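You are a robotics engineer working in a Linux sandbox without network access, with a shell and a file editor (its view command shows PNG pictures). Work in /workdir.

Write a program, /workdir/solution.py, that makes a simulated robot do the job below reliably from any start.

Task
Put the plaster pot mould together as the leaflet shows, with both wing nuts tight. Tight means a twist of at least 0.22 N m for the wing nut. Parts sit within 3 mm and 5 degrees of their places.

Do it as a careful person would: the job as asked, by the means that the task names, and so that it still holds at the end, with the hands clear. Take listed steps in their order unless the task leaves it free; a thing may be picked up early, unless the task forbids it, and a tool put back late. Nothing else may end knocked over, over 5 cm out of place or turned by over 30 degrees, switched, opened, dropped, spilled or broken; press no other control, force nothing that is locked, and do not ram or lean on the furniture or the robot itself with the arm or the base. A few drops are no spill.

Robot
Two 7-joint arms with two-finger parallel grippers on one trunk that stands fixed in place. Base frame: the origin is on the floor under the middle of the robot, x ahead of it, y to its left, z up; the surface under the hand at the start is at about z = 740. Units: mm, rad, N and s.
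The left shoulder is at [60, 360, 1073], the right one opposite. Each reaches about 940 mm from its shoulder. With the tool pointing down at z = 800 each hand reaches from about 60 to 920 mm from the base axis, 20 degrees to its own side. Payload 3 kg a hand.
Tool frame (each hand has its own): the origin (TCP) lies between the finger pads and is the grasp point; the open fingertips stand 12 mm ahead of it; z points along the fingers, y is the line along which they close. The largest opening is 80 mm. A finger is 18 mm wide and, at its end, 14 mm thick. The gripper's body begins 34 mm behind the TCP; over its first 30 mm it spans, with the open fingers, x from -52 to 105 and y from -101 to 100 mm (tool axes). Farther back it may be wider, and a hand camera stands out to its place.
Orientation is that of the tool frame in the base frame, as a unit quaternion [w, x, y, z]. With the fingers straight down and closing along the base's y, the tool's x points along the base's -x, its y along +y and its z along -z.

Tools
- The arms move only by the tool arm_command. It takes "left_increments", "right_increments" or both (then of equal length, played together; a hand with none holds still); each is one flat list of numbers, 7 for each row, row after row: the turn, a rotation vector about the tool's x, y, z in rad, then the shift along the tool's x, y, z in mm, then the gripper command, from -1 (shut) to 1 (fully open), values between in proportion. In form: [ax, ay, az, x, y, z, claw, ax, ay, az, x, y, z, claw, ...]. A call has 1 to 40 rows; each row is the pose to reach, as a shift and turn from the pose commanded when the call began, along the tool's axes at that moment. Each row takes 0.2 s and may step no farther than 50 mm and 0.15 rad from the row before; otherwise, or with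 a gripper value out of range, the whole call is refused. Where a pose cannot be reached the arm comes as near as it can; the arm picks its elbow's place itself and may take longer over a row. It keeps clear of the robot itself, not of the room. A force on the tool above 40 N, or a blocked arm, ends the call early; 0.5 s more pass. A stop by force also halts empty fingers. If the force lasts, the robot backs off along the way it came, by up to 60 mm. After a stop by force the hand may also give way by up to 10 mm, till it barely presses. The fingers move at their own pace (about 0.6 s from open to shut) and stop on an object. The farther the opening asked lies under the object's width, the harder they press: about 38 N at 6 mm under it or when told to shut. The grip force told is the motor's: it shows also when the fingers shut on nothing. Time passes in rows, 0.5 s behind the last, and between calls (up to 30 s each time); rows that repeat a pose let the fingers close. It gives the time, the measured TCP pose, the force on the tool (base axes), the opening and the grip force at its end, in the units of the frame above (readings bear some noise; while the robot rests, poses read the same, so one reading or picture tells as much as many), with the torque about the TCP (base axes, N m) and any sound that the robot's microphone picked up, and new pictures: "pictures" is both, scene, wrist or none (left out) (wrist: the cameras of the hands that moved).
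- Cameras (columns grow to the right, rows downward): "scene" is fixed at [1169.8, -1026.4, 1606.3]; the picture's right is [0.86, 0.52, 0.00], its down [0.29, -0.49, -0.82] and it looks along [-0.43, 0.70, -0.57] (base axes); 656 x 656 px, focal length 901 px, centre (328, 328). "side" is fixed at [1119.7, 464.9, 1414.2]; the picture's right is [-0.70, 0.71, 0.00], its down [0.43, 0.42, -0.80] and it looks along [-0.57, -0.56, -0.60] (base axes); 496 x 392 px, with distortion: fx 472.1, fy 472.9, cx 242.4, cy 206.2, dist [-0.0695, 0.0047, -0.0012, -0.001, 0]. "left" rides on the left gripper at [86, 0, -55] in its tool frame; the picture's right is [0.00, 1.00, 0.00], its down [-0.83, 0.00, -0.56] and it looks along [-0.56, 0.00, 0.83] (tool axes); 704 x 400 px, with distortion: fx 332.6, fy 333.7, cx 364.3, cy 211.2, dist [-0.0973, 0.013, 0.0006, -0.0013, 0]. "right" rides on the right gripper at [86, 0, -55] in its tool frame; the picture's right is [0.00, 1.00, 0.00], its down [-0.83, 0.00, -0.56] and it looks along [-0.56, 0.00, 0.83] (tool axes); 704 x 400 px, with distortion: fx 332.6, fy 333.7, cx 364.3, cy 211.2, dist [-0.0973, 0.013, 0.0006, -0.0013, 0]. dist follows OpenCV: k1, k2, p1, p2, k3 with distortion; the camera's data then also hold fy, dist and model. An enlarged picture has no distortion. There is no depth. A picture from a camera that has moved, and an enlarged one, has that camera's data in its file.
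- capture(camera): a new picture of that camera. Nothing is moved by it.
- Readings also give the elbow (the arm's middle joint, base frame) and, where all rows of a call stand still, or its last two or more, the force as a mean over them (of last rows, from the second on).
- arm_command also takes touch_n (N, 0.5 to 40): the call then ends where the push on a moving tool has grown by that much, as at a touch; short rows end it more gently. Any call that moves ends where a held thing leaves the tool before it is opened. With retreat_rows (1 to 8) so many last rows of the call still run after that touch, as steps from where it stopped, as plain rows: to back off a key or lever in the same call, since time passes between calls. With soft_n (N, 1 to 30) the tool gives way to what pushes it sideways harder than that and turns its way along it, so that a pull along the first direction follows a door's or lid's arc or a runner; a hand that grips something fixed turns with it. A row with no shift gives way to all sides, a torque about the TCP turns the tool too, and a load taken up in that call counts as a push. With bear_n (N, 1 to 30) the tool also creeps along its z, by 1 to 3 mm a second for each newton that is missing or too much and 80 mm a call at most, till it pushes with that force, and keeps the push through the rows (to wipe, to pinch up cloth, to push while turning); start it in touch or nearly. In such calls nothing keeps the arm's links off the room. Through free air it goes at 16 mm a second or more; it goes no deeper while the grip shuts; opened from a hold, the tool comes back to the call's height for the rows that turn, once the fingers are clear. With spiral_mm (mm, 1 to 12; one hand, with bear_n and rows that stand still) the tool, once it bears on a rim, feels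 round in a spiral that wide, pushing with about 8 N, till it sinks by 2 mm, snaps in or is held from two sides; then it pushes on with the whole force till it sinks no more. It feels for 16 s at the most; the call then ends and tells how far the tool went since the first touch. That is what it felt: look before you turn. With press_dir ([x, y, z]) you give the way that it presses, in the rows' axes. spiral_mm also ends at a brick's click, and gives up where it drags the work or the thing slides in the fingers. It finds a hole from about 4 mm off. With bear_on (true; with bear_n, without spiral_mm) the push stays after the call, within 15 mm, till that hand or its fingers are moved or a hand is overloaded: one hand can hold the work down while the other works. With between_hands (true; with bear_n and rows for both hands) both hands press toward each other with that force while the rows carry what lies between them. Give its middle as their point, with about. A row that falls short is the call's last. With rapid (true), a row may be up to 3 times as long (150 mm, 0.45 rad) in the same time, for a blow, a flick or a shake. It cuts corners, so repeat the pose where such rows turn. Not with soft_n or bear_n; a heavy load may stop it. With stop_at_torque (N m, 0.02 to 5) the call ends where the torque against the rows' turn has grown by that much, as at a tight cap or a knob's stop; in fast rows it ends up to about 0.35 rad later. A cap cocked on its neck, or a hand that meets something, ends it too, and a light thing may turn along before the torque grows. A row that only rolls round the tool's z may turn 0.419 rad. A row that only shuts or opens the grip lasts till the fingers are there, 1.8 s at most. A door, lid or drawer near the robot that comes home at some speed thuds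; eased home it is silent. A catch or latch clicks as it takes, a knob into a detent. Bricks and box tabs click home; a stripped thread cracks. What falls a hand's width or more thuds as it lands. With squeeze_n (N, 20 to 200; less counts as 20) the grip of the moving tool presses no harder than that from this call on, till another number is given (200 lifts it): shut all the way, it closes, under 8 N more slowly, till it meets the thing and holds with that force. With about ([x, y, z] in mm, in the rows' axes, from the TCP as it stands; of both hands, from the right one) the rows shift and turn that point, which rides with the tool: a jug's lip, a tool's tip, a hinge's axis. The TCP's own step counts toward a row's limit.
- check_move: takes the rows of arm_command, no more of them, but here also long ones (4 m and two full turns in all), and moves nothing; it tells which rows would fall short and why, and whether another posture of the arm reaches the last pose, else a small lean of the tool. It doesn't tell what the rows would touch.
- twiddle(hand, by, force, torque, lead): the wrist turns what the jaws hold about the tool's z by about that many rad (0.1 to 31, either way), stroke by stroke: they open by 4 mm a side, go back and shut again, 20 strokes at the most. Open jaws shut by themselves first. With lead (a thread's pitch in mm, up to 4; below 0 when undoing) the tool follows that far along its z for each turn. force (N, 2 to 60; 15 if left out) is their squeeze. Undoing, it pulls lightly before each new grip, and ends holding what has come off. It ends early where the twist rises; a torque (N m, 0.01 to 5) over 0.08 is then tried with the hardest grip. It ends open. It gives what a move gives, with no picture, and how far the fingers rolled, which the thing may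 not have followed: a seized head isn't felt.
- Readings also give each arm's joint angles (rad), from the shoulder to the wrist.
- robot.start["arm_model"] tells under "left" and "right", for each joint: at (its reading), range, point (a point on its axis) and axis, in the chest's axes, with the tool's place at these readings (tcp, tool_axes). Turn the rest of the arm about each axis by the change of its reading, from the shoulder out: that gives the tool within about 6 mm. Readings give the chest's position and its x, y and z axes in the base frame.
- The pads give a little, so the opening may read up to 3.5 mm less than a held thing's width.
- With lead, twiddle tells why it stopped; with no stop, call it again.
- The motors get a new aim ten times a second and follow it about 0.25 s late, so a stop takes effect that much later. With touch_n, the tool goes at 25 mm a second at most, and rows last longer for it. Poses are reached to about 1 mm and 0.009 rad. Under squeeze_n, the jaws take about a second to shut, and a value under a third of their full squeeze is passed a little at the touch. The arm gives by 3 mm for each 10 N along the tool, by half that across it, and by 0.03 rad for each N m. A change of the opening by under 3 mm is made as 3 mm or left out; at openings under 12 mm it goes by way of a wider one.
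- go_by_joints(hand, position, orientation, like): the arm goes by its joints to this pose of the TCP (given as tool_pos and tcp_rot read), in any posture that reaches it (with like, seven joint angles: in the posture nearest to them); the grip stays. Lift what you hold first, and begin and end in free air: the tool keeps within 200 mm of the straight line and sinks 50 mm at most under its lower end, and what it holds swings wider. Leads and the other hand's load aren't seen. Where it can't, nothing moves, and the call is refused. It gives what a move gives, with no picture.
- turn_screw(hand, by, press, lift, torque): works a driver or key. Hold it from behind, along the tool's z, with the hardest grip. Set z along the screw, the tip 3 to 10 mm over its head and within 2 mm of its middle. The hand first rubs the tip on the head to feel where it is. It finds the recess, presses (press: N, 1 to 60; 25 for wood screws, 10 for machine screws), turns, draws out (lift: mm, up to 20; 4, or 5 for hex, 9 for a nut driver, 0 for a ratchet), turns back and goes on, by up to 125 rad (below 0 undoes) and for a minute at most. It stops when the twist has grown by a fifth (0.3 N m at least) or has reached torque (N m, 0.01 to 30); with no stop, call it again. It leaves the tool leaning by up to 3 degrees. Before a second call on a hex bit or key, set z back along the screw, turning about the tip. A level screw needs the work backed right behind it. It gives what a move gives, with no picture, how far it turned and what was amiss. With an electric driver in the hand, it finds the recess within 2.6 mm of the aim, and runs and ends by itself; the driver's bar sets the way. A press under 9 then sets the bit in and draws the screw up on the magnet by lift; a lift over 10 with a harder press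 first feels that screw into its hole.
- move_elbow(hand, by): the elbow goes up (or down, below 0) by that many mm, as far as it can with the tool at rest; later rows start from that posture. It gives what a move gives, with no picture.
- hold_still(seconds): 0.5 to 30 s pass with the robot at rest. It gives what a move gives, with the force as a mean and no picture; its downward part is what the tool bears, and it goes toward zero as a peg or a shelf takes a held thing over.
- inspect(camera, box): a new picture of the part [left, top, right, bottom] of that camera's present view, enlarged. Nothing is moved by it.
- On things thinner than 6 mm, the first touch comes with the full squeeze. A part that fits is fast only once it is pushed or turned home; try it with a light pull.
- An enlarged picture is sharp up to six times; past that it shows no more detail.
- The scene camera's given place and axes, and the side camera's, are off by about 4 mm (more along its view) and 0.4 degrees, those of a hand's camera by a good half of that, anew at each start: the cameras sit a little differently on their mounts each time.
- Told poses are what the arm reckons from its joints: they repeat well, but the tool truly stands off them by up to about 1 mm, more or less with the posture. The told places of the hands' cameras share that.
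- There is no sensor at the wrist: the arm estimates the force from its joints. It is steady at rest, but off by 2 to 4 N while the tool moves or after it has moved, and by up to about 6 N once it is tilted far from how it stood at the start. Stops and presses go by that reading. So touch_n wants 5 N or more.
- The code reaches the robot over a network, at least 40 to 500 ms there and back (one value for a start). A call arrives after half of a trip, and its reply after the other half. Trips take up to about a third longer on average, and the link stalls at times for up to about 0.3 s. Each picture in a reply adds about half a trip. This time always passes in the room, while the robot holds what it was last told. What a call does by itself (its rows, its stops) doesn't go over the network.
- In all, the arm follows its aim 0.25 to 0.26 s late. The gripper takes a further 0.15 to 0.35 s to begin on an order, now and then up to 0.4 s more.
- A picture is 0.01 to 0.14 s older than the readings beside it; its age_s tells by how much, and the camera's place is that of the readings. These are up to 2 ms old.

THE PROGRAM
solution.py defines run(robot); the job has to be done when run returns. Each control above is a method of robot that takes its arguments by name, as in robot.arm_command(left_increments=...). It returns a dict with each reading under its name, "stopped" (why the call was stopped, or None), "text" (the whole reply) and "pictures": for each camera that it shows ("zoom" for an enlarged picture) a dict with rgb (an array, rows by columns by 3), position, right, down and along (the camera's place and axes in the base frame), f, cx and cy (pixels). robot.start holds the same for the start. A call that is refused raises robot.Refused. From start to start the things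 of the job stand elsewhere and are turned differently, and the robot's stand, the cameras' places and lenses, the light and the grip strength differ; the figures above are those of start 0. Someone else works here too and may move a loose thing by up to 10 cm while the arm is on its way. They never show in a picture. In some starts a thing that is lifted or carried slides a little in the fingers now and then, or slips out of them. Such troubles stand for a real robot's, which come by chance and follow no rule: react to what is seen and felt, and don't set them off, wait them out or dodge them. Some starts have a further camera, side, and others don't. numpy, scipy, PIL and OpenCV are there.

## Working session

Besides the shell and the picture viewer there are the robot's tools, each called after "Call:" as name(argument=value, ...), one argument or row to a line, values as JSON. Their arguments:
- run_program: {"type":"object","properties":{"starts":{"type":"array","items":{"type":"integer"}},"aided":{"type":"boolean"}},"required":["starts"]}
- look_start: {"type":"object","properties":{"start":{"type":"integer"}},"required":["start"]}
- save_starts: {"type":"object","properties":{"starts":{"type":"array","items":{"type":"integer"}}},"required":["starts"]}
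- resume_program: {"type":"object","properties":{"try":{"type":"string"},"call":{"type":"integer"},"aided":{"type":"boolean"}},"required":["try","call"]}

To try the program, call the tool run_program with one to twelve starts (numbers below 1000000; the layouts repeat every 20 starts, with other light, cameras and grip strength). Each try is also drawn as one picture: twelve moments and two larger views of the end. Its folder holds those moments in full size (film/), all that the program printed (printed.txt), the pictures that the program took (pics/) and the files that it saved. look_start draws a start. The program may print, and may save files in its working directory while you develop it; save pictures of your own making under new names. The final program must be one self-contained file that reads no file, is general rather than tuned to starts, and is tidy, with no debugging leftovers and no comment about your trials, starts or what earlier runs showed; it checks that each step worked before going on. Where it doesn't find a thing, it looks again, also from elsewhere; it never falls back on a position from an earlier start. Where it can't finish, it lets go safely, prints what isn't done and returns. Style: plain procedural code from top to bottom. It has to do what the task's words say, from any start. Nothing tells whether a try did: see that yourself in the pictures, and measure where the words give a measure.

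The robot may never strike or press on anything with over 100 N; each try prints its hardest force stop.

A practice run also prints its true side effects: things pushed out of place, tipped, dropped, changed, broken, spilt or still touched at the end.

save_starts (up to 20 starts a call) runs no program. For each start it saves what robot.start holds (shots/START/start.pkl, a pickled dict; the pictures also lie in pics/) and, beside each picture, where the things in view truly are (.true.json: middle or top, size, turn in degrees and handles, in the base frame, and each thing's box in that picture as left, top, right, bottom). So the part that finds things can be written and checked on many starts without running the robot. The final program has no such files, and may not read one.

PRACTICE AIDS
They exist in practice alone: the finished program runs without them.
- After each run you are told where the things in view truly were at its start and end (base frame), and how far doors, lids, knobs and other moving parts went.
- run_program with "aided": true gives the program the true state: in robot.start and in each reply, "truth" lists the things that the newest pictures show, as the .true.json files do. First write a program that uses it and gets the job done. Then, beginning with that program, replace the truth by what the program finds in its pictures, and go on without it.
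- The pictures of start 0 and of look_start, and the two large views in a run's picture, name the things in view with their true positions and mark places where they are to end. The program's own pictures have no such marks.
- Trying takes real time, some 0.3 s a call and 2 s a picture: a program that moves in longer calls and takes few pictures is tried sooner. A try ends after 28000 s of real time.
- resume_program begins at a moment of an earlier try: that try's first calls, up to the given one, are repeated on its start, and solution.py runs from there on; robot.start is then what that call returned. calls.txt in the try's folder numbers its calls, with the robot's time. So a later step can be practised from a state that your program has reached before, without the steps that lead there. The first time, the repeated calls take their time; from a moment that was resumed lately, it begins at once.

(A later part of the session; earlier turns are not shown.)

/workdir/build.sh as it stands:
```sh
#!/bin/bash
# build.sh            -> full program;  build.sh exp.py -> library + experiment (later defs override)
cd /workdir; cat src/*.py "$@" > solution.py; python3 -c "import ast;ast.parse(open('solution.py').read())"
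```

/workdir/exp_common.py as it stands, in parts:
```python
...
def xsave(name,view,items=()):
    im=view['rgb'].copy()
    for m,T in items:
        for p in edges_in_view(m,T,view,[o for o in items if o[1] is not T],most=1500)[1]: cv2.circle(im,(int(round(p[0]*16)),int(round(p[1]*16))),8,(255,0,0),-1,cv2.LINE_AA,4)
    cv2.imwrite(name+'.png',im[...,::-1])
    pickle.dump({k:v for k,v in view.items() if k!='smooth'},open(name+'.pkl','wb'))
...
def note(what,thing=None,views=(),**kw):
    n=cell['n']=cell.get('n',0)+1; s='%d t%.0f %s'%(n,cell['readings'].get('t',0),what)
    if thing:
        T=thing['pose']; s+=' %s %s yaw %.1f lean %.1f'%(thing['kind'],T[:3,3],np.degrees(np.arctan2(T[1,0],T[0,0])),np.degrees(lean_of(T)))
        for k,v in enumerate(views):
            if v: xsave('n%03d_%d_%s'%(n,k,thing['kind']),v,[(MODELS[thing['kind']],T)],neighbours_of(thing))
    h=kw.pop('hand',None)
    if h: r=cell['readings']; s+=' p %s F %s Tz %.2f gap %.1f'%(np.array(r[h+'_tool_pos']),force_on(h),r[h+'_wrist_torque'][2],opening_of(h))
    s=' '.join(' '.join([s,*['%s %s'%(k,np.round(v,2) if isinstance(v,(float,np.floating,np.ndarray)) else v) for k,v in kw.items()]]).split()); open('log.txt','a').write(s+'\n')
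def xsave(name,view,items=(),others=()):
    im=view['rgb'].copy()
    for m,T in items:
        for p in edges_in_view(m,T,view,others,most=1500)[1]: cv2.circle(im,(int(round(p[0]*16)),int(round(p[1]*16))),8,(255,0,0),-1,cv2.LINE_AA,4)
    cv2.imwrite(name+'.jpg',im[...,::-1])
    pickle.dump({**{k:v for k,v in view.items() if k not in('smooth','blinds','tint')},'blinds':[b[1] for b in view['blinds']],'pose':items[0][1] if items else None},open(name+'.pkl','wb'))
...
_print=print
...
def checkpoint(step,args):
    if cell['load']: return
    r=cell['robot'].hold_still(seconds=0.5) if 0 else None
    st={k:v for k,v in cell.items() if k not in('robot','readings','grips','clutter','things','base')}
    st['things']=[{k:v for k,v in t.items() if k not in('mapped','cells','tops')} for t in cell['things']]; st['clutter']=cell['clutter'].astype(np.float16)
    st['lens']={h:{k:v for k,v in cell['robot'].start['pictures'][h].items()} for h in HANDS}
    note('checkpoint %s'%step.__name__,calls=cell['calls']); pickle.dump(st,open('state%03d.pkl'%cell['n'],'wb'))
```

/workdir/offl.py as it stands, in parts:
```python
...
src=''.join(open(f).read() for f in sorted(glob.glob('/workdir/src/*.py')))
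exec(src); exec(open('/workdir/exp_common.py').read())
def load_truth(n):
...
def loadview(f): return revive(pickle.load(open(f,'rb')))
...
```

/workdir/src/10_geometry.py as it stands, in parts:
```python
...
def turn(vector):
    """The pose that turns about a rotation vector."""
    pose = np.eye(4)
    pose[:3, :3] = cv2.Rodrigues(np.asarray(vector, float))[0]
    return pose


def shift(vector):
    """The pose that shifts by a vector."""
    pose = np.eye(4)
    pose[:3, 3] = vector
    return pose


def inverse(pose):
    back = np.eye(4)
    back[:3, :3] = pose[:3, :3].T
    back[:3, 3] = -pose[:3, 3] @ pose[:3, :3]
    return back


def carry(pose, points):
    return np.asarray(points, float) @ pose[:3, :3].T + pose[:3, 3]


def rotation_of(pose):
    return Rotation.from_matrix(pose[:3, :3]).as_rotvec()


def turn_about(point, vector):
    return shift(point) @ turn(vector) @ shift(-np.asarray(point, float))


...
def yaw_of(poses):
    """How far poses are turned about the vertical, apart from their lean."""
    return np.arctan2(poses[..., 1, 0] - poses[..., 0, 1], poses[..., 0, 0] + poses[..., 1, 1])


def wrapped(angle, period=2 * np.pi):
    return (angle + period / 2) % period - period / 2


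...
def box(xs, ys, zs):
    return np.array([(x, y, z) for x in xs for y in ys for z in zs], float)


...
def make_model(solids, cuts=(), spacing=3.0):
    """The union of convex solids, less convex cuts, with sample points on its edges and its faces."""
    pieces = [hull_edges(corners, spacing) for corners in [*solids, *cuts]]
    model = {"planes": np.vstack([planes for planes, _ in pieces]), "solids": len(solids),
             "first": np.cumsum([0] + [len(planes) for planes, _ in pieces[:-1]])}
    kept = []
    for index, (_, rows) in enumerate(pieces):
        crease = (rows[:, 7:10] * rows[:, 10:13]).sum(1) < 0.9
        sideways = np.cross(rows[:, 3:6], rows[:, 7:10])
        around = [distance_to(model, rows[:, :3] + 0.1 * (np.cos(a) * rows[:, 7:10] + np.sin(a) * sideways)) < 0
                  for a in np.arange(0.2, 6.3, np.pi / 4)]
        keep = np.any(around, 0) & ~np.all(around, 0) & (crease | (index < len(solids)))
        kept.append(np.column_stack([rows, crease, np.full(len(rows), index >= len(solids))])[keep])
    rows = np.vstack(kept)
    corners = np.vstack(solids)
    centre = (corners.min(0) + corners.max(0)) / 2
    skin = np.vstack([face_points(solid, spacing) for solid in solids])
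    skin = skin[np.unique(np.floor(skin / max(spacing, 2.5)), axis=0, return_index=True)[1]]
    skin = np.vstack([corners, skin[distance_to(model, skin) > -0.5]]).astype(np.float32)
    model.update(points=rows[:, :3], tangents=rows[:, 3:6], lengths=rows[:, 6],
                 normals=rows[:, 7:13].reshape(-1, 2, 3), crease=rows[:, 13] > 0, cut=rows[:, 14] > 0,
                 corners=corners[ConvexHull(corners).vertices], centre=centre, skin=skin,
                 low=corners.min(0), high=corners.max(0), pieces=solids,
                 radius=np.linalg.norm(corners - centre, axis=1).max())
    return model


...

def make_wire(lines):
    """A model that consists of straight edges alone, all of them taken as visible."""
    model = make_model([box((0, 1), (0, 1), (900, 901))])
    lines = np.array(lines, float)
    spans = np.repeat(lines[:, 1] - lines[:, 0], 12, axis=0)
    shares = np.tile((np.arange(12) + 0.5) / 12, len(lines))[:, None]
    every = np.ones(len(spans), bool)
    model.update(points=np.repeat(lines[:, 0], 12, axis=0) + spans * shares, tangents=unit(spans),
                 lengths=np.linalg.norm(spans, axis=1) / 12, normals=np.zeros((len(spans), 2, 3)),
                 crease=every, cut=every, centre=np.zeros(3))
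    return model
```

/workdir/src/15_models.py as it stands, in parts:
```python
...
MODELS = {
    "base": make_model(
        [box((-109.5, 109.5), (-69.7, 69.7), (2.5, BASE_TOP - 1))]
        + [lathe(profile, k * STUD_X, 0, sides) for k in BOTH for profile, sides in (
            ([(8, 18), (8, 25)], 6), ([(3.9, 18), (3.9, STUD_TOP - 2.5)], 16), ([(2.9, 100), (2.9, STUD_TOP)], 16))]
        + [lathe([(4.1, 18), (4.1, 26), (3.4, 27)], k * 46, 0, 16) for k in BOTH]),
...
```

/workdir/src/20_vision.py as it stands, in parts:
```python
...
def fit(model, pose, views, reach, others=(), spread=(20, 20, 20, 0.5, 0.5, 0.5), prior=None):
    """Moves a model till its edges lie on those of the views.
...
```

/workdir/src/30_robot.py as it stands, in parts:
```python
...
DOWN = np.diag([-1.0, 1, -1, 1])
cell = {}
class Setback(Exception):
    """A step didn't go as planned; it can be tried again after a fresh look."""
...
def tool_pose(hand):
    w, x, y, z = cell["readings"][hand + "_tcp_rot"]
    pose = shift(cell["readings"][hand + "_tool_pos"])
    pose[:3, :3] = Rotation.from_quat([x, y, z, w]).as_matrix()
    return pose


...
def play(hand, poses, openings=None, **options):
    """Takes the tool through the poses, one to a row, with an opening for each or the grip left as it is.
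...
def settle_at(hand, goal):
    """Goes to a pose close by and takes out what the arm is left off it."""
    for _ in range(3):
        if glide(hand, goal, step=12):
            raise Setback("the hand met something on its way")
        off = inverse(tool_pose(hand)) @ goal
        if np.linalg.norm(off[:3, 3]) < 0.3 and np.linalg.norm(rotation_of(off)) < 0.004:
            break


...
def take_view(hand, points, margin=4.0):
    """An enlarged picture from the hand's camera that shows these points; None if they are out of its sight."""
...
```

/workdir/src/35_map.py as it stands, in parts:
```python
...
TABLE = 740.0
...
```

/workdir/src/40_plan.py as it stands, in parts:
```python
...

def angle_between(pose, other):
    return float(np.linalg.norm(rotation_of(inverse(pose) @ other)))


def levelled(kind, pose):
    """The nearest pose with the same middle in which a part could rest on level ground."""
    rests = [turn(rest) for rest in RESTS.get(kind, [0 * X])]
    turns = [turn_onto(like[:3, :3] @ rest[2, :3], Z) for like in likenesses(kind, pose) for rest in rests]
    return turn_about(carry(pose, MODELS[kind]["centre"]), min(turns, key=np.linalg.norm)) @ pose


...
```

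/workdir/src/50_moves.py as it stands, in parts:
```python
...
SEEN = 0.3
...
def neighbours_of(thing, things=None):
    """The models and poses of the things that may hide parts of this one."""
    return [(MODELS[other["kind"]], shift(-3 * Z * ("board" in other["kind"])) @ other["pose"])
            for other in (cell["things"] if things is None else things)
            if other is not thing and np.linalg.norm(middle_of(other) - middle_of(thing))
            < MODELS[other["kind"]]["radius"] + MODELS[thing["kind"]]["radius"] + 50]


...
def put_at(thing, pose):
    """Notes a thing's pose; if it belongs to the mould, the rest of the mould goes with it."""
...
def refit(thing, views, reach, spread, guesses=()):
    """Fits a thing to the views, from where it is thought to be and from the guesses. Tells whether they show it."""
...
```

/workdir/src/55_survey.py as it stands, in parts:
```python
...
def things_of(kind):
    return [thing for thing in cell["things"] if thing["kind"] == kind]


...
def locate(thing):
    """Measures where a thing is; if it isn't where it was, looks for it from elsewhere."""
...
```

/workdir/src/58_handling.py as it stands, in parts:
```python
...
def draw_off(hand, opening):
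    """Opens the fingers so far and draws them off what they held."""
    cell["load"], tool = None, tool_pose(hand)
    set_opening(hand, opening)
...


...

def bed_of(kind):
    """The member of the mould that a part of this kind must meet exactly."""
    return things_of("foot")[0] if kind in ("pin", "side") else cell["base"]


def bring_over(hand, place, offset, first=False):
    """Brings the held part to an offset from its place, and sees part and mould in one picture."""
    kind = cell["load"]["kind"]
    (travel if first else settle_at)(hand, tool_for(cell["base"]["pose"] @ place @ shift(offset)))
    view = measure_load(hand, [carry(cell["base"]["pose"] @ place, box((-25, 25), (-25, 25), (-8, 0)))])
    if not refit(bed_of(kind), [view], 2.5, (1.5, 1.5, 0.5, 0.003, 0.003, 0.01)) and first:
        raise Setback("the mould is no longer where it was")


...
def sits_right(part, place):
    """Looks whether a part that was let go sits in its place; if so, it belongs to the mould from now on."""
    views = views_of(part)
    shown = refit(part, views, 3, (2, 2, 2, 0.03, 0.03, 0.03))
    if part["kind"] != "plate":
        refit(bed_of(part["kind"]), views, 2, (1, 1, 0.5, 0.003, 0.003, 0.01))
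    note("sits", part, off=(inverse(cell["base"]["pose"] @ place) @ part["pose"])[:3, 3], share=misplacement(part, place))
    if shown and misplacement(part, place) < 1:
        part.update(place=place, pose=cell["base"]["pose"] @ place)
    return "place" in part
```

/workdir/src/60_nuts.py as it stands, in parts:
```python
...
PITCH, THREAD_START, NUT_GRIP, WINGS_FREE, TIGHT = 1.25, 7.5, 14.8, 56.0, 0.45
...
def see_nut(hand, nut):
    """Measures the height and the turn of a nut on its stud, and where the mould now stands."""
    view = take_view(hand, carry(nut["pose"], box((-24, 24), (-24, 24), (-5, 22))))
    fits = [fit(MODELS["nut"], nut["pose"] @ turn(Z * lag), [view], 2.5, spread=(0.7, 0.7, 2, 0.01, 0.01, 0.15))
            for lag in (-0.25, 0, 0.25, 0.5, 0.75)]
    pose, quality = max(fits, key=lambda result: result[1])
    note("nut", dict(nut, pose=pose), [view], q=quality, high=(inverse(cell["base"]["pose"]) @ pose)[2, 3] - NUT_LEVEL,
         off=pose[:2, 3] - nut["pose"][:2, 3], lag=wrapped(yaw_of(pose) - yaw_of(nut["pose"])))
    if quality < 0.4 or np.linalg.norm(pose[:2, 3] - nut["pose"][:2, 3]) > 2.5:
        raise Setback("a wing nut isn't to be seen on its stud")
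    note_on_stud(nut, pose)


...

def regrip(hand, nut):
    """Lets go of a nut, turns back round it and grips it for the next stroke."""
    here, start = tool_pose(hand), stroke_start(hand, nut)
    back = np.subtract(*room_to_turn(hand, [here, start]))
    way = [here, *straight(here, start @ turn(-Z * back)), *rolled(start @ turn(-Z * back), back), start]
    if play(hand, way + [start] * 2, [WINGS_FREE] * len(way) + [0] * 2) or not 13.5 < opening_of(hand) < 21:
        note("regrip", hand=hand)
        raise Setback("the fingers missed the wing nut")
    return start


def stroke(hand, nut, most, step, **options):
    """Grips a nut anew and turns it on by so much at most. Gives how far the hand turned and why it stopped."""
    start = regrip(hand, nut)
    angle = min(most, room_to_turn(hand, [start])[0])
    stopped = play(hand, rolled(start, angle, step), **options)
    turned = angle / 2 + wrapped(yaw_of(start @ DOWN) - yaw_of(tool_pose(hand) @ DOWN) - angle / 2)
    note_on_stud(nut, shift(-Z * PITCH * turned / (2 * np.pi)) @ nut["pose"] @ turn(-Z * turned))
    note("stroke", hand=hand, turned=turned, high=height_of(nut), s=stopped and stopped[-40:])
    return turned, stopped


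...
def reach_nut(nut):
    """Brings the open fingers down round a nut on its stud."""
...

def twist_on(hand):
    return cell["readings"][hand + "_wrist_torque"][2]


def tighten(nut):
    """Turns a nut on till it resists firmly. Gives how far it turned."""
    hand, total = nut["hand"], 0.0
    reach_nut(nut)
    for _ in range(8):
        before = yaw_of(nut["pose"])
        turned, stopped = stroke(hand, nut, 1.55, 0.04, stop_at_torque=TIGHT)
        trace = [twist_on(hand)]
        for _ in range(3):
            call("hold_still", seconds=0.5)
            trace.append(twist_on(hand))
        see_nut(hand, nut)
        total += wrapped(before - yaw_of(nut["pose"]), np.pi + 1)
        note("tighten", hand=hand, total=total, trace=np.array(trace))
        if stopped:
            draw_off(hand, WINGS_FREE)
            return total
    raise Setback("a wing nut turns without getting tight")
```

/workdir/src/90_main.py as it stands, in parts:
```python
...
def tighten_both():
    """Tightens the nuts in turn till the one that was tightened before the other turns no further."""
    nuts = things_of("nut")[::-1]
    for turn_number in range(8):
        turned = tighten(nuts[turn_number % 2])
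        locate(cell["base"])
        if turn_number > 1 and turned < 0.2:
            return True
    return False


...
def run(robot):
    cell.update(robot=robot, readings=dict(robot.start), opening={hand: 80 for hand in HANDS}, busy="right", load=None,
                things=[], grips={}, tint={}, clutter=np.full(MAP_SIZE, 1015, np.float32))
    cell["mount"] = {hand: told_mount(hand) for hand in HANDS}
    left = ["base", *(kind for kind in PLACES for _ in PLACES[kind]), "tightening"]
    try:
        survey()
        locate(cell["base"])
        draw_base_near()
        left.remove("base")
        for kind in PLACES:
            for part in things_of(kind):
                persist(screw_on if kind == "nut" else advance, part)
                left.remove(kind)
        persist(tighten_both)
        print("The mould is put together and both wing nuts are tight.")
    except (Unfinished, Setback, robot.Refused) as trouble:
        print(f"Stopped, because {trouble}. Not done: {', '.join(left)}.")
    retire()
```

```bash
cd /workdir; sed -n '/^27[5-9] \|^28[0-9] \|^38[5-9] \|^39[0-2] /p' runs/023_start4/trace.txt | cut -c1-200; grep -n "torque" runs/023_start4/trace.txt | tail -4 | cut -c1-420; tail -22 runs/023_start4/trace.txt | cut -c1-200
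```

```text
275 t501.5 arm_command right n2  p[576.7  54.5 882.6] q[ 0.47  0.58  0.23  1.76 -0.17  0.82 -1.41] F[ 0.2 -0.8  0.5] T[-0.05  0.01 -0.06] gap56.0  
276 t502.8 arm_command right n2  p[577.   54.3 881.6] q[ 0.47  0.58  0.23  1.76 -0.17  0.81 -1.4 ] F[ 0.9 -1.3  1.2] T[ 0.    0.11 -0.05] gap56.0  
277 t503.9 arm_command right n2  p[576.6  54.4 883.2] q[ 0.48  0.58  0.22  1.77 -0.17  0.81 -1.4 ] F[ 1.4 -1.9  0.8] T[ 0.15  0.18 -0.11] gap56.0  
278 t505.8 arm_command right n6 {'touch_n': 7.0} p[577.2  53.1 860. ] q[ 0.48  0.62  0.22  1.76 -0.18  0.78 -1.4 ] F[ 2.8 -0.8  1. ] T[0.11 0.34 0.03] gap56.0  
279 t508.3 arm_command right n6  p[576.9  54.6 860.1] q[ 0.48  0.62  0.22  1.76 -0.18  0.78 -1.4 ] F[ 3.  -0.9  1.3] T[0.11 0.3  0.05] gap17.0  
280 t510.6 arm_command right n8  p[577.1  53.9 859.7] q[ 0.99  0.64 -0.35  1.76  0.29  0.79  1.46] F[3.1 0.3 0.2] T[-0.08 -0.01 -0.09] gap17.0  
281 t515.7 arm_command right n13  p[576.7  54.7 860.5] q[ 0.46  0.62  0.24  1.76 -0.2   0.79 -1.39] F[1.9 1.3 1.2] T[-0.05  0.09 -0.06] gap16.6  
282 t518.1 arm_command right n8  p[577.1  53.6 859.9] q[ 1.    0.64 -0.36  1.76  0.3   0.79  1.46] F[ 3.4 -0.6 -0.2] T[0.04 0.28 0.11] gap16.6  
283 t522.6 arm_command right n13  p[576.8  54.7 858.8] q[ 0.46  0.62  0.23  1.76 -0.19  0.78 -1.4 ] F[1.9 0.5 1.3] T[-0.06  0.39  0.05] gap17.0  
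284 t524.9 arm_command right n8  p[577.1  53.5 858.3] q[ 0.99  0.64 -0.35  1.76  0.29  0.78  1.47] F[ 2.8 -2.1  0.7] T[0.07 0.17 0.  ] gap17.0  
286 t530.2 arm_command right n13  p[576.7  55.  859. ] q[ 0.46  0.63  0.24  1.76 -0.19  0.78 -1.38] F[ 1.9 -0.9  1.1] T[0.21 0.24 0.1 ] gap16.8  
287 t532.5 arm_command right n8  p[577.5  53.5 858.6] q[ 1.    0.65 -0.36  1.76  0.3   0.79  1.48] F[2.2 0.4 1.2] T[-0.17  0.01  0.01] gap16.6  
288 t537.5 arm_command right n13  p[576.4  54.8 857.1] q[ 0.47  0.62  0.23  1.76 -0.19  0.77 -1.37] F[1.5 0.8 1.1] T[-0.05  0.16  0.09] gap17.0  
289 t539.8 arm_command right n8  p[576.8  52.7 856.7] q[ 0.99  0.65 -0.35  1.76  0.29  0.8   1.5 ] F[ 2.9 -4.1 -0.2] T[ 0.34  0.12 -0.04] gap17.0  
385 t732.3 arm_command left n2  p[732.5  84.1 883.4] q[ 0.34  0.76  0.07  1.42 -0.06  0.96 -0.1 ] F[0.3 0.6 0.8] T[-0.06  0.19 -0.11] gap56.0  
386 t733.4 arm_command left n2  p[732.5  84.3 882.2] q[ 0.34  0.77  0.07  1.42 -0.06  0.96 -0.1 ] F[1.2 0.2 0.9] T[-0.02  0.31 -0.07] gap56.0  
387 t735.3 arm_command left n6 {'touch_n': 7.0} p[732.4  84.5 860.7] q[ 0.34  0.79  0.07  1.44 -0.06  0.91 -0.1 ] F[0.1 1.1 1.2] T[-0.12  0.12 -0.09] gap56.0  
388 t737.7 arm_command left n6  p[732.8  84.9 860.9] q[ 0.34  0.8   0.07  1.42 -0.06  0.93 -0.1 ] F[2.  1.9 0.3] T[ 0.02  0.05 -0.12] gap16.6  
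389 t740.1 arm_command left n8  p[732.9  84.7 860.4] q[-0.06  0.91  0.61  1.41 -0.57  1.   -2.99] F[0.  0.9 1.1] T[-0.06  0.02 -0.14] gap16.6  
390 t744.6 arm_command left n13  p[732.8  84.6 860.4] q[ 0.33  0.8   0.07  1.42 -0.07  0.92 -0.1 ] F[-0.9 -0.3  2.1] T[ 0.2  -0.05 -0.19] gap16.6  
391 t747.0 arm_command left n8  p[732.8  84.4 859.9] q[-0.06  0.91  0.61  1.4  -0.57  1.01 -3.  ] F[0.9 2.4 1.2] T[-0.19  0.11 -0.1 ] gap16.6  
392 t751.5 arm_command left n13  p[732.   84.9 858.7] q[ 0.33  0.8   0.08  1.43 -0.07  0.92 -0.11] F[-0.7  0.8 -0.1] T[-0.02  0.11  0.09] gap17.0  
335:464 t941.2 arm_command left n39 {'stop_at_torque': 0.45} p[732.4  84.  858.1] q[ 0.28  0.81  0.14  1.43 -0.14  0.92 -0.11] F[ 2.  -0.1  0.4] T[0.08 0.32 0.02] gap15.5 stopped in row 31 (left hand): the torque grew by the amount asked; the commanded pose is now the measured one 
350:483 t988.5 arm_command right n39 {'stop_at_torque': 0.45} p[576.4  49.  855.2] q[ 0.95  0.63 -0.31  1.78  0.26  0.77 -0.72] F[ 3.6 -0.8  0. ] T[-0.08  0.3   0.18] gap16.6  
355:489 t1009.1 arm_command right n39 {'stop_at_torque': 0.45} p[576.7  49.2 856.9] q[ 1.18  0.7  -0.58  1.75  0.49  0.84  0.6 ] F[1.5 1.1 1.2] T[-0.09  0.16  0.05] gap15.7 stopped in row 39 (right hand): the torque grew by the amount asked; the commanded pose is now the measured one 
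370:508 t1045.7 arm_command left n39 {'stop_at_torque': 0.45} p[732.8  83.3 856.3] q[ 0.09  0.85  0.39  1.41 -0.36  0.95 -0.04] F[0.3 0.7 2.3] T[0.   0.12 0.05] gap16.2 stopped in row 18 (left hand): the torque grew by the amount asked; the commanded pose is now the measured one 
491 t1011.6 hold_still right n0 {'seconds': 0.5} p[576.7  49.2 856.9] q[ 1.18  0.7  -0.58  1.76  0.49  0.84  0.59] F[1.  0.9 0.1] T[-0.08  0.16  0.09] gap15.7  
492 t1012.8 hold_still right n0 {'seconds': 0.5} p[576.7  49.2 856.9] q[ 1.18  0.7  -0.58  1.76  0.49  0.84  0.59] F[0.7 0.8 0.5] T[-0.07  0.13  0.1 ] gap15.7  
494 t1014.7 arm_command right n2  p[576.7  49.2 856.9] q[ 1.18  0.7  -0.58  1.76  0.5   0.84  0.6 ] F[1.1 1.1 0.1] T[-0.15  0.16  0.03] gap55.7  
495 t1016.2 arm_command right n4  p[576.6  49.1 887.2] q[ 1.2   0.65 -0.6   1.76  0.46  0.88  0.62] F[1.5 1.  0. ] T[-0.18  0.24 -0.18] gap55.7  
496 t1018.5 arm_command right n7  p[ 532.7   67.7 1004. ] q[ 1.39  0.38 -0.7   1.87  0.22  0.92  0.6 ] F[ 0.5 -0.7  1. ] T[ 0.21  0.16 -0.18] gap79.7  
498 t1022.9 arm_command right n17  p[ 653.2  -55.2 1004.5] q[ 0.83  0.43 -0.44  1.71  0.32  1.02 -1.3 ] F[ 1.4 -0.3  0.6] T[0.1 0.2 0. ] gap79.7  
500 t1027.7 arm_command right n17  p[ 469.7 -499.5 1090.7] q[ 0.44 -0.48 -0.69  2.4  -0.33  1.15 -0.06] F[1.6 0.1 0.8] T[ 0.15  0.19 -0.2 ] gap79.7  
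501 t1032.2 arm_command left n19  p[731.7  83.1 882.4] q[ 0.18  0.79  0.28  1.42 -0.24  0.97  0.49] F[0.2 0.  1.1] T[ 0.01  0.1  -0.22] gap56.0  
503 t1033.7 arm_command left n2  p[732.7  83.7 877. ] q[ 0.18  0.79  0.28  1.43 -0.24  0.95  0.51] F[-1.1  0.4  0. ] T[ 0.07 -0.07 -0.05] gap56.0  
504 t1034.9 arm_command left n2  p[732.1  82.9 876.1] q[ 0.18  0.8   0.27  1.42 -0.24  0.96  0.52] F[-0.5  0.8 -0.2] T[ 0.01  0.02 -0.19] gap56.0  
505 t1036.0 arm_command left n2  p[732.3  83.4 876.4] q[ 0.18  0.8   0.27  1.42 -0.24  0.96  0.52] F[0.2 1.3 0. ] T[-0.18  0.12 -0.33] gap56.0  
506 t1037.9 arm_command left n6 {'touch_n': 7.0} p[732.9  82.6 855.5] q[ 0.19  0.83  0.27  1.42 -0.24  0.93  0.52] F[ 0.  -0.6  0.7] T[ 0.14  0.04 -0.04] gap56.0  
507 t1040.7 arm_command left n6  p[732.2  83.2 854.4] q[ 0.19  0.83  0.27  1.42 -0.24  0.92  0.52] F[ 0.1  0.1 -0.2] T[ 0.01 -0.02  0.05] gap17.0  
508 t1045.7 arm_command left n39 {'stop_at_torque': 0.45} p[732.8  83.3 856.3] q[ 0.09  0.85  0.39  1.41 -0.36  0.95 -0.04] F[0.3 0.7 2.3] T[0.   0.12 0.05] gap16.2 stopped in row 18 (left hand): the 
509 t1046.9 hold_still left n0 {'seconds': 0.5} p[732.8  83.3 856.3] q[ 0.09  0.85  0.39  1.41 -0.36  0.95 -0.04] F[0.3 0.8 1. ] T[-0.05  0.26  0.14] gap16.2  
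510 t1048.2 hold_still left n0 {'seconds': 0.5} p[732.8  83.3 856.3] q[ 0.09  0.85  0.39  1.41 -0.36  0.95 -0.04] F[-0.8  1.2  1.6] T[-0.01  0.18  0.02] gap16.2  
511 t1049.3 hold_still left n0 {'seconds': 0.5} p[732.8  83.2 856.3] q[ 0.09  0.85  0.39  1.41 -0.36  0.95 -0.04] F[-0.5  1.   1. ] T[0.   0.14 0.14] gap16.2  
513 t1051.5 arm_command left n2  p[732.8  83.3 856.3] q[ 0.09  0.85  0.39  1.41 -0.36  0.95 -0.04] F[-0.3  0.5  0.3] T[ 0.07  0.07 -0.18] gap56.2  
514 t1053.0 arm_command left n4  p[732.5  83.3 886.3] q[ 0.09  0.81  0.4   1.41 -0.34  0.99 -0.04] F[-0.4  0.6 -0.3] T[-0.01  0.09 -0.16] gap56.2  
515 t1057.8 arm_command left n20  p[ 700.3   93.3 1035. ] q[-0.19  0.54  0.77  1.6  -0.61  1.1  -1.87] F[ 0.   1.5 -0.9] T[-0.06  0.08 -0.14] gap80.0  
517 t1062.4 arm_command left n17  p[ 592.1  171.2 1008.4] q[-0.35  0.11  0.69  2.16 -0.01  0.83 -0.71] F[1.  0.2 0.2] T[ 0.01  0.15 -0.05] gap80.0  
519 t1066.6 arm_command left n14  p[ 469.5  499.7 1090.8] q[-0.74 -0.39  0.38  2.4   0.15  1.12 -0.46] F[0.2 1.4 0. ] T[ 0.07  0.13 -0.14] gap80.0  
```

```bash
cd /workdir; python3 - <<'EOF'
def sub(p,a,b,n=1):
    s=open(p).read(); assert a in s,(p,a); open(p,'w').write(s.replace(a,b) if n==0 else s.replace(a,b,n))
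sub('src/10_geometry.py','low=corners.min(0), high=corners.max(0), pieces=solids,','low=corners.min(0), high=corners.max(0), pieces=solids, cuts=cuts,')
sub('src/10_geometry.py','def make_wire(lines):','''def joined(parts):
    """One model of several that are fixed to one another, each given with its pose."""
    return make_model(*([carry(pose, corners) for model, pose in parts for corners in model[key]] for key in ("pieces", "cuts")))


def make_wire(lines):''')
sub('src/30_robot.py','''        off = inverse(tool_pose(hand)) @ goal
        if np.linalg.norm(off[:3, 3]) < 0.3 and np.linalg.norm(rotation_of(off)) < 0.004:''','''        off = goal[:3, 3] - tool_pose(hand)[:3, 3]
        if np.linalg.norm(off * [1, 1, 0.3]) < 0.55 and angle_between(tool_pose(hand), goal) < 0.008:''')
s=open('src/40_plan.py').read(); a=s.index('def angle_between'); b=s.index('def levelled'); f=s[a:b]; open('src/40_plan.py','w').write(s[:a]+s[b:])
sub('src/10_geometry.py','def turn_about(',f+'def turn_about(')
open('src/50_moves.py','a').write('''

def refit_mould(views, reach=3.5):
    """Fits the base and what sits on it to the views. Tells whether they show it."""
    base, views = cell["base"], [view for view in views if view]
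    members = [thing for thing in cell["things"] if "place" in thing and thing["kind"] not in ("pin", "nut")]
    if len(members) not in cell["moulds"]:
        cell["moulds"][len(members)] = joined([(MODELS[thing["kind"]], thing["place"]) for thing in members])
    others = neighbours_of(base, [thing for thing in cell["things"] if not any(thing is member for member in members)])
    level = shift([*base["pose"][:2, 3], TABLE]) @ turn(Z * yaw_of(base["pose"]))
    pose, quality = fit(cell["moulds"][len(members)], level, views, reach, others, (1.5, 1.5, 0.7, 0.003, 0.003, 0.012))
    note("mould", dict(base, pose=pose, model=cell["moulds"][len(members)], others=others), views, q=quality, by=pose[:3, 3] - base["pose"][:3, 3])
    if quality > SEEN:
        put_at(base, pose)
    return quality > SEEN
''')
s=open('src/58_handling.py').read(); a=s.index('def bed_of'); b=s.index('def bring_over'); open('src/58_handling.py','w').write(s[:a]+s[b:])
sub('src/58_handling.py','''    kind = cell["load"]["kind"]
    (travel if''','''    (travel if''')
sub('src/58_handling.py','''    if not refit(bed_of(kind), [view], 2.5, (1.5, 1.5, 0.5, 0.003, 0.003, 0.01)) and first:''','''    if not refit_mould([view], 4 if first else 2) and first:''')
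sub('src/58_handling.py','''    if part["kind"] != "plate":
        refit(bed_of(part["kind"]), views, 2, (1, 1, 0.5, 0.003, 0.003, 0.01))
''','''    refit_mould(views)
''')
sub('src/60_nuts.py','''    view = take_view(hand, carry(nut["pose"], box((-24, 24), (-24, 24), (-5, 22))))
    fits =''','''    view = take_view(hand, carry(nut["pose"], box((-36, 36), (-36, 36), (-8, 22))))
    if not refit_mould([view]):
        raise Setback("the mould is no longer where it was")
    fits =''')
sub('src/60_nuts.py','''spread=(0.7, 0.7, 2, 0.01, 0.01, 0.15))''','''spread=(0.3, 0.3, 2, 0.01, 0.01, 0.15))''')
sub('src/60_nuts.py','''        raise Setback("the fingers missed the wing nut")
    return start
''','''        raise Setback("the fingers missed the wing nut")
''')
sub('src/60_nuts.py','''    start = regrip(hand, nut)
    angle''','''    regrip(hand, nut)
    start = tool_pose(hand)
    angle''')
s=open('src/60_nuts.py').read(); a=s.index('def twist_on'); open('src/60_nuts.py','w').write(s[:a]+'''def tighten(nut):
    """Turns a nut on till its wings bear on the fingers and resist firmly. Gives how far it turned."""
    hand, total = nut["hand"], 0.0
    reach_nut(nut)
    for _ in range(12):
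        turned, stopped = stroke(hand, nut, 1.55, 0.04, stop_at_torque=TIGHT)
        expected = yaw_of(nut["pose"])
        see_nut(hand, nut)
        lag = wrapped(yaw_of(nut["pose"]) - expected, np.pi)
        total += turned - lag
        note("tighten", hand=hand, total=total, lag=lag)
        if stopped and lag > 0.25:
            probe(hand)
            draw_off(hand, WINGS_FREE)
            return total
    raise Setback("a wing nut turns without getting tight")
''')
sub('src/90_main.py','''        turned = tighten(nuts[turn_number % 2])
        locate(cell["base"])
''','''        turned = tighten(nuts[turn_number % 2])
''')
sub('src/90_main.py','grips={}, tint={},','grips={}, moulds={}, tint={},')
sub('exp_common.py',"[(MODELS[thing['kind']],T)],neighbours_of(thing))","[(thing.get('model') or MODELS[thing['kind']],T)],thing['others'] if 'others' in thing else neighbours_of(thing))")
sub('exp_common.py',"not in('robot','readings','grips',","not in('robot','readings','moulds','grips',")
open('exp_common.py','a').write('''
def probe(hand):
    cell['probes']=cell.get('probes',0)+1
    if cell['probes']<3: return
    tz=lambda: cell['readings'][hand+'_wrist_torque'][2]; y0=yaw_of(tool_pose(hand)@DOWN); tr=[(0,tz())]
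    for k in range(8):
        t=tool_pose(hand)@turn(Z*.012); play(hand,[t]*4); tr.append((y0-yaw_of(tool_pose(hand)@DOWN),tz()))
        if tz()-tr[0][1]>.45: break
    note('probe '+' '.join('%.3f:%.2f'%x for x in tr))
''')
EOF
cat > t_m.py <<'EOF'
exec(open('/workdir/offl.py').read())
import glob
def load_state(f):
    st=pickle.load(open(f,'rb')); cell.update(st); cell.update(grips={},moulds={},clutter=st['clutter'].astype(np.float32)); cell['base']=things_of('base')[0]
note=lambda *a,**k: _print(a[0],a[1]['pose'][:3,3],np.degrees(yaw_of(a[1]['pose'])),k,xsave('tmp/m%d'%K,a[2][0],[(a[1]['model'],a[1]['pose'])],a[1]['others']) or '')
if __name__=='__main__':
    load_state('runs/023_start9/state074.pkl'); v=loadview('runs/023_start9/n082_0_side.pkl'); s=[t for t in things_of('side') if 'place' not in t][0]; s['pose']=v['pose']
    K=0; t=time.time(); refit_mould([v]); _print(time.time()-t); t=time.time(); refit_mould([v]); _print(time.time()-t)
    load_state('runs/023_start4/state164.pkl')
    for K,n in enumerate((165,185,193),1):
        v=loadview('runs/023_start4/n%d_0_nut.pkl'%n); t=time.time(); refit_mould([v]); _print(time.time()-t)
EOF
OMP_NUM_THREADS=1 python3 t_m.py; python3 montage.py tmp/mm.png 2 0.9 tmp/m0.jpg tmp/m1.jpg tmp/m2.jpg tmp/m3.jpg
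```

```text
mould [609.72  20.57 739.28] 150.92869308779007 {'q': np.float64(0.776112873087418), 'by': array([-0.37,  0.02, -0.56])} 
0.2749519348144531
mould [609.71  20.58 739.28] 150.94172577232223 {'q': np.float64(0.7760959003833608), 'by': array([-0.01,  0.01,  0.  ])} 
0.03282570838928223
mould [654.38  68.2  739.66] 12.097514436744119 {'q': np.float64(0.8872479973193989), 'by': array([ 0.53,  0.47, -1.16])} 
0.43981361389160156
mould [654.04  67.44 739.29] 12.097994448732312 {'q': np.float64(0.7919754557207781), 'by': array([-0.34, -0.76, -0.36])} 
0.031180858612060547
mould [654.3   67.27 739.  ] 12.441242481874417 {'q': np.float64(0.7267022514822623), 'by': array([ 0.26, -0.17, -0.29])} 
0.04399847984313965
```

View /workdir/tmp/mm.png

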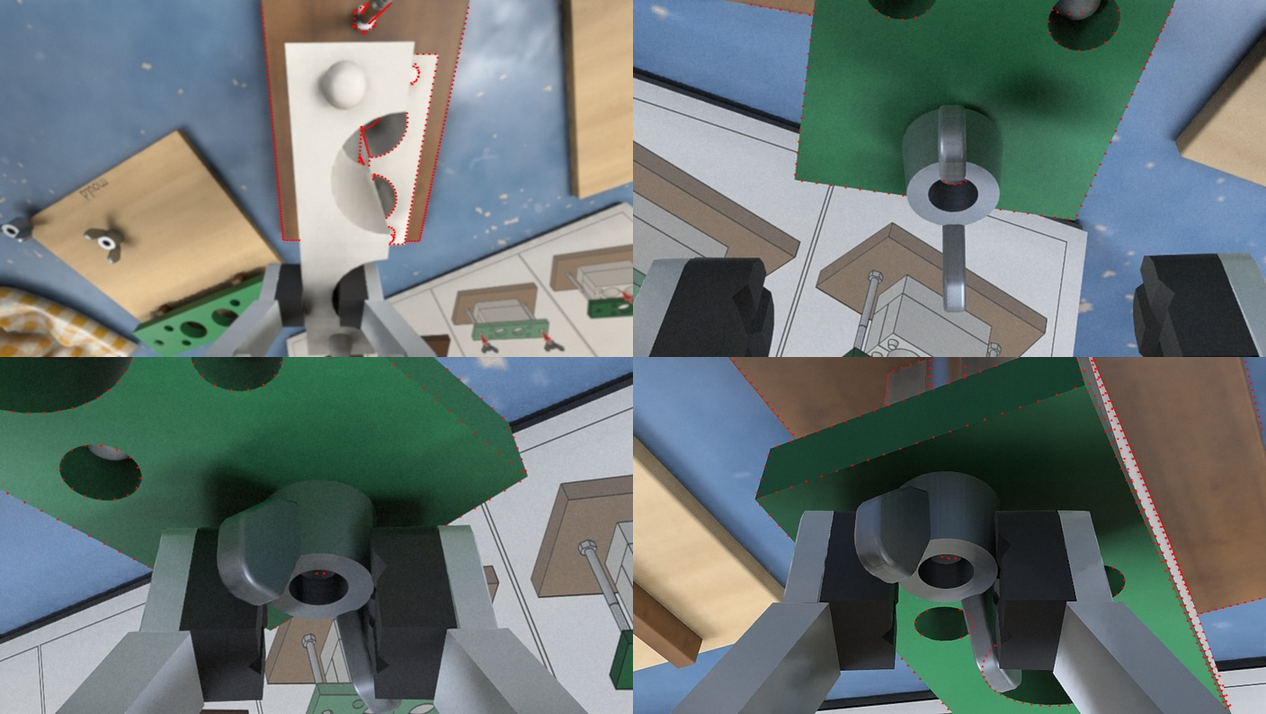

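```bash
cd /workdir
./build.sh exp_common.py
```

```text
(no output)
```

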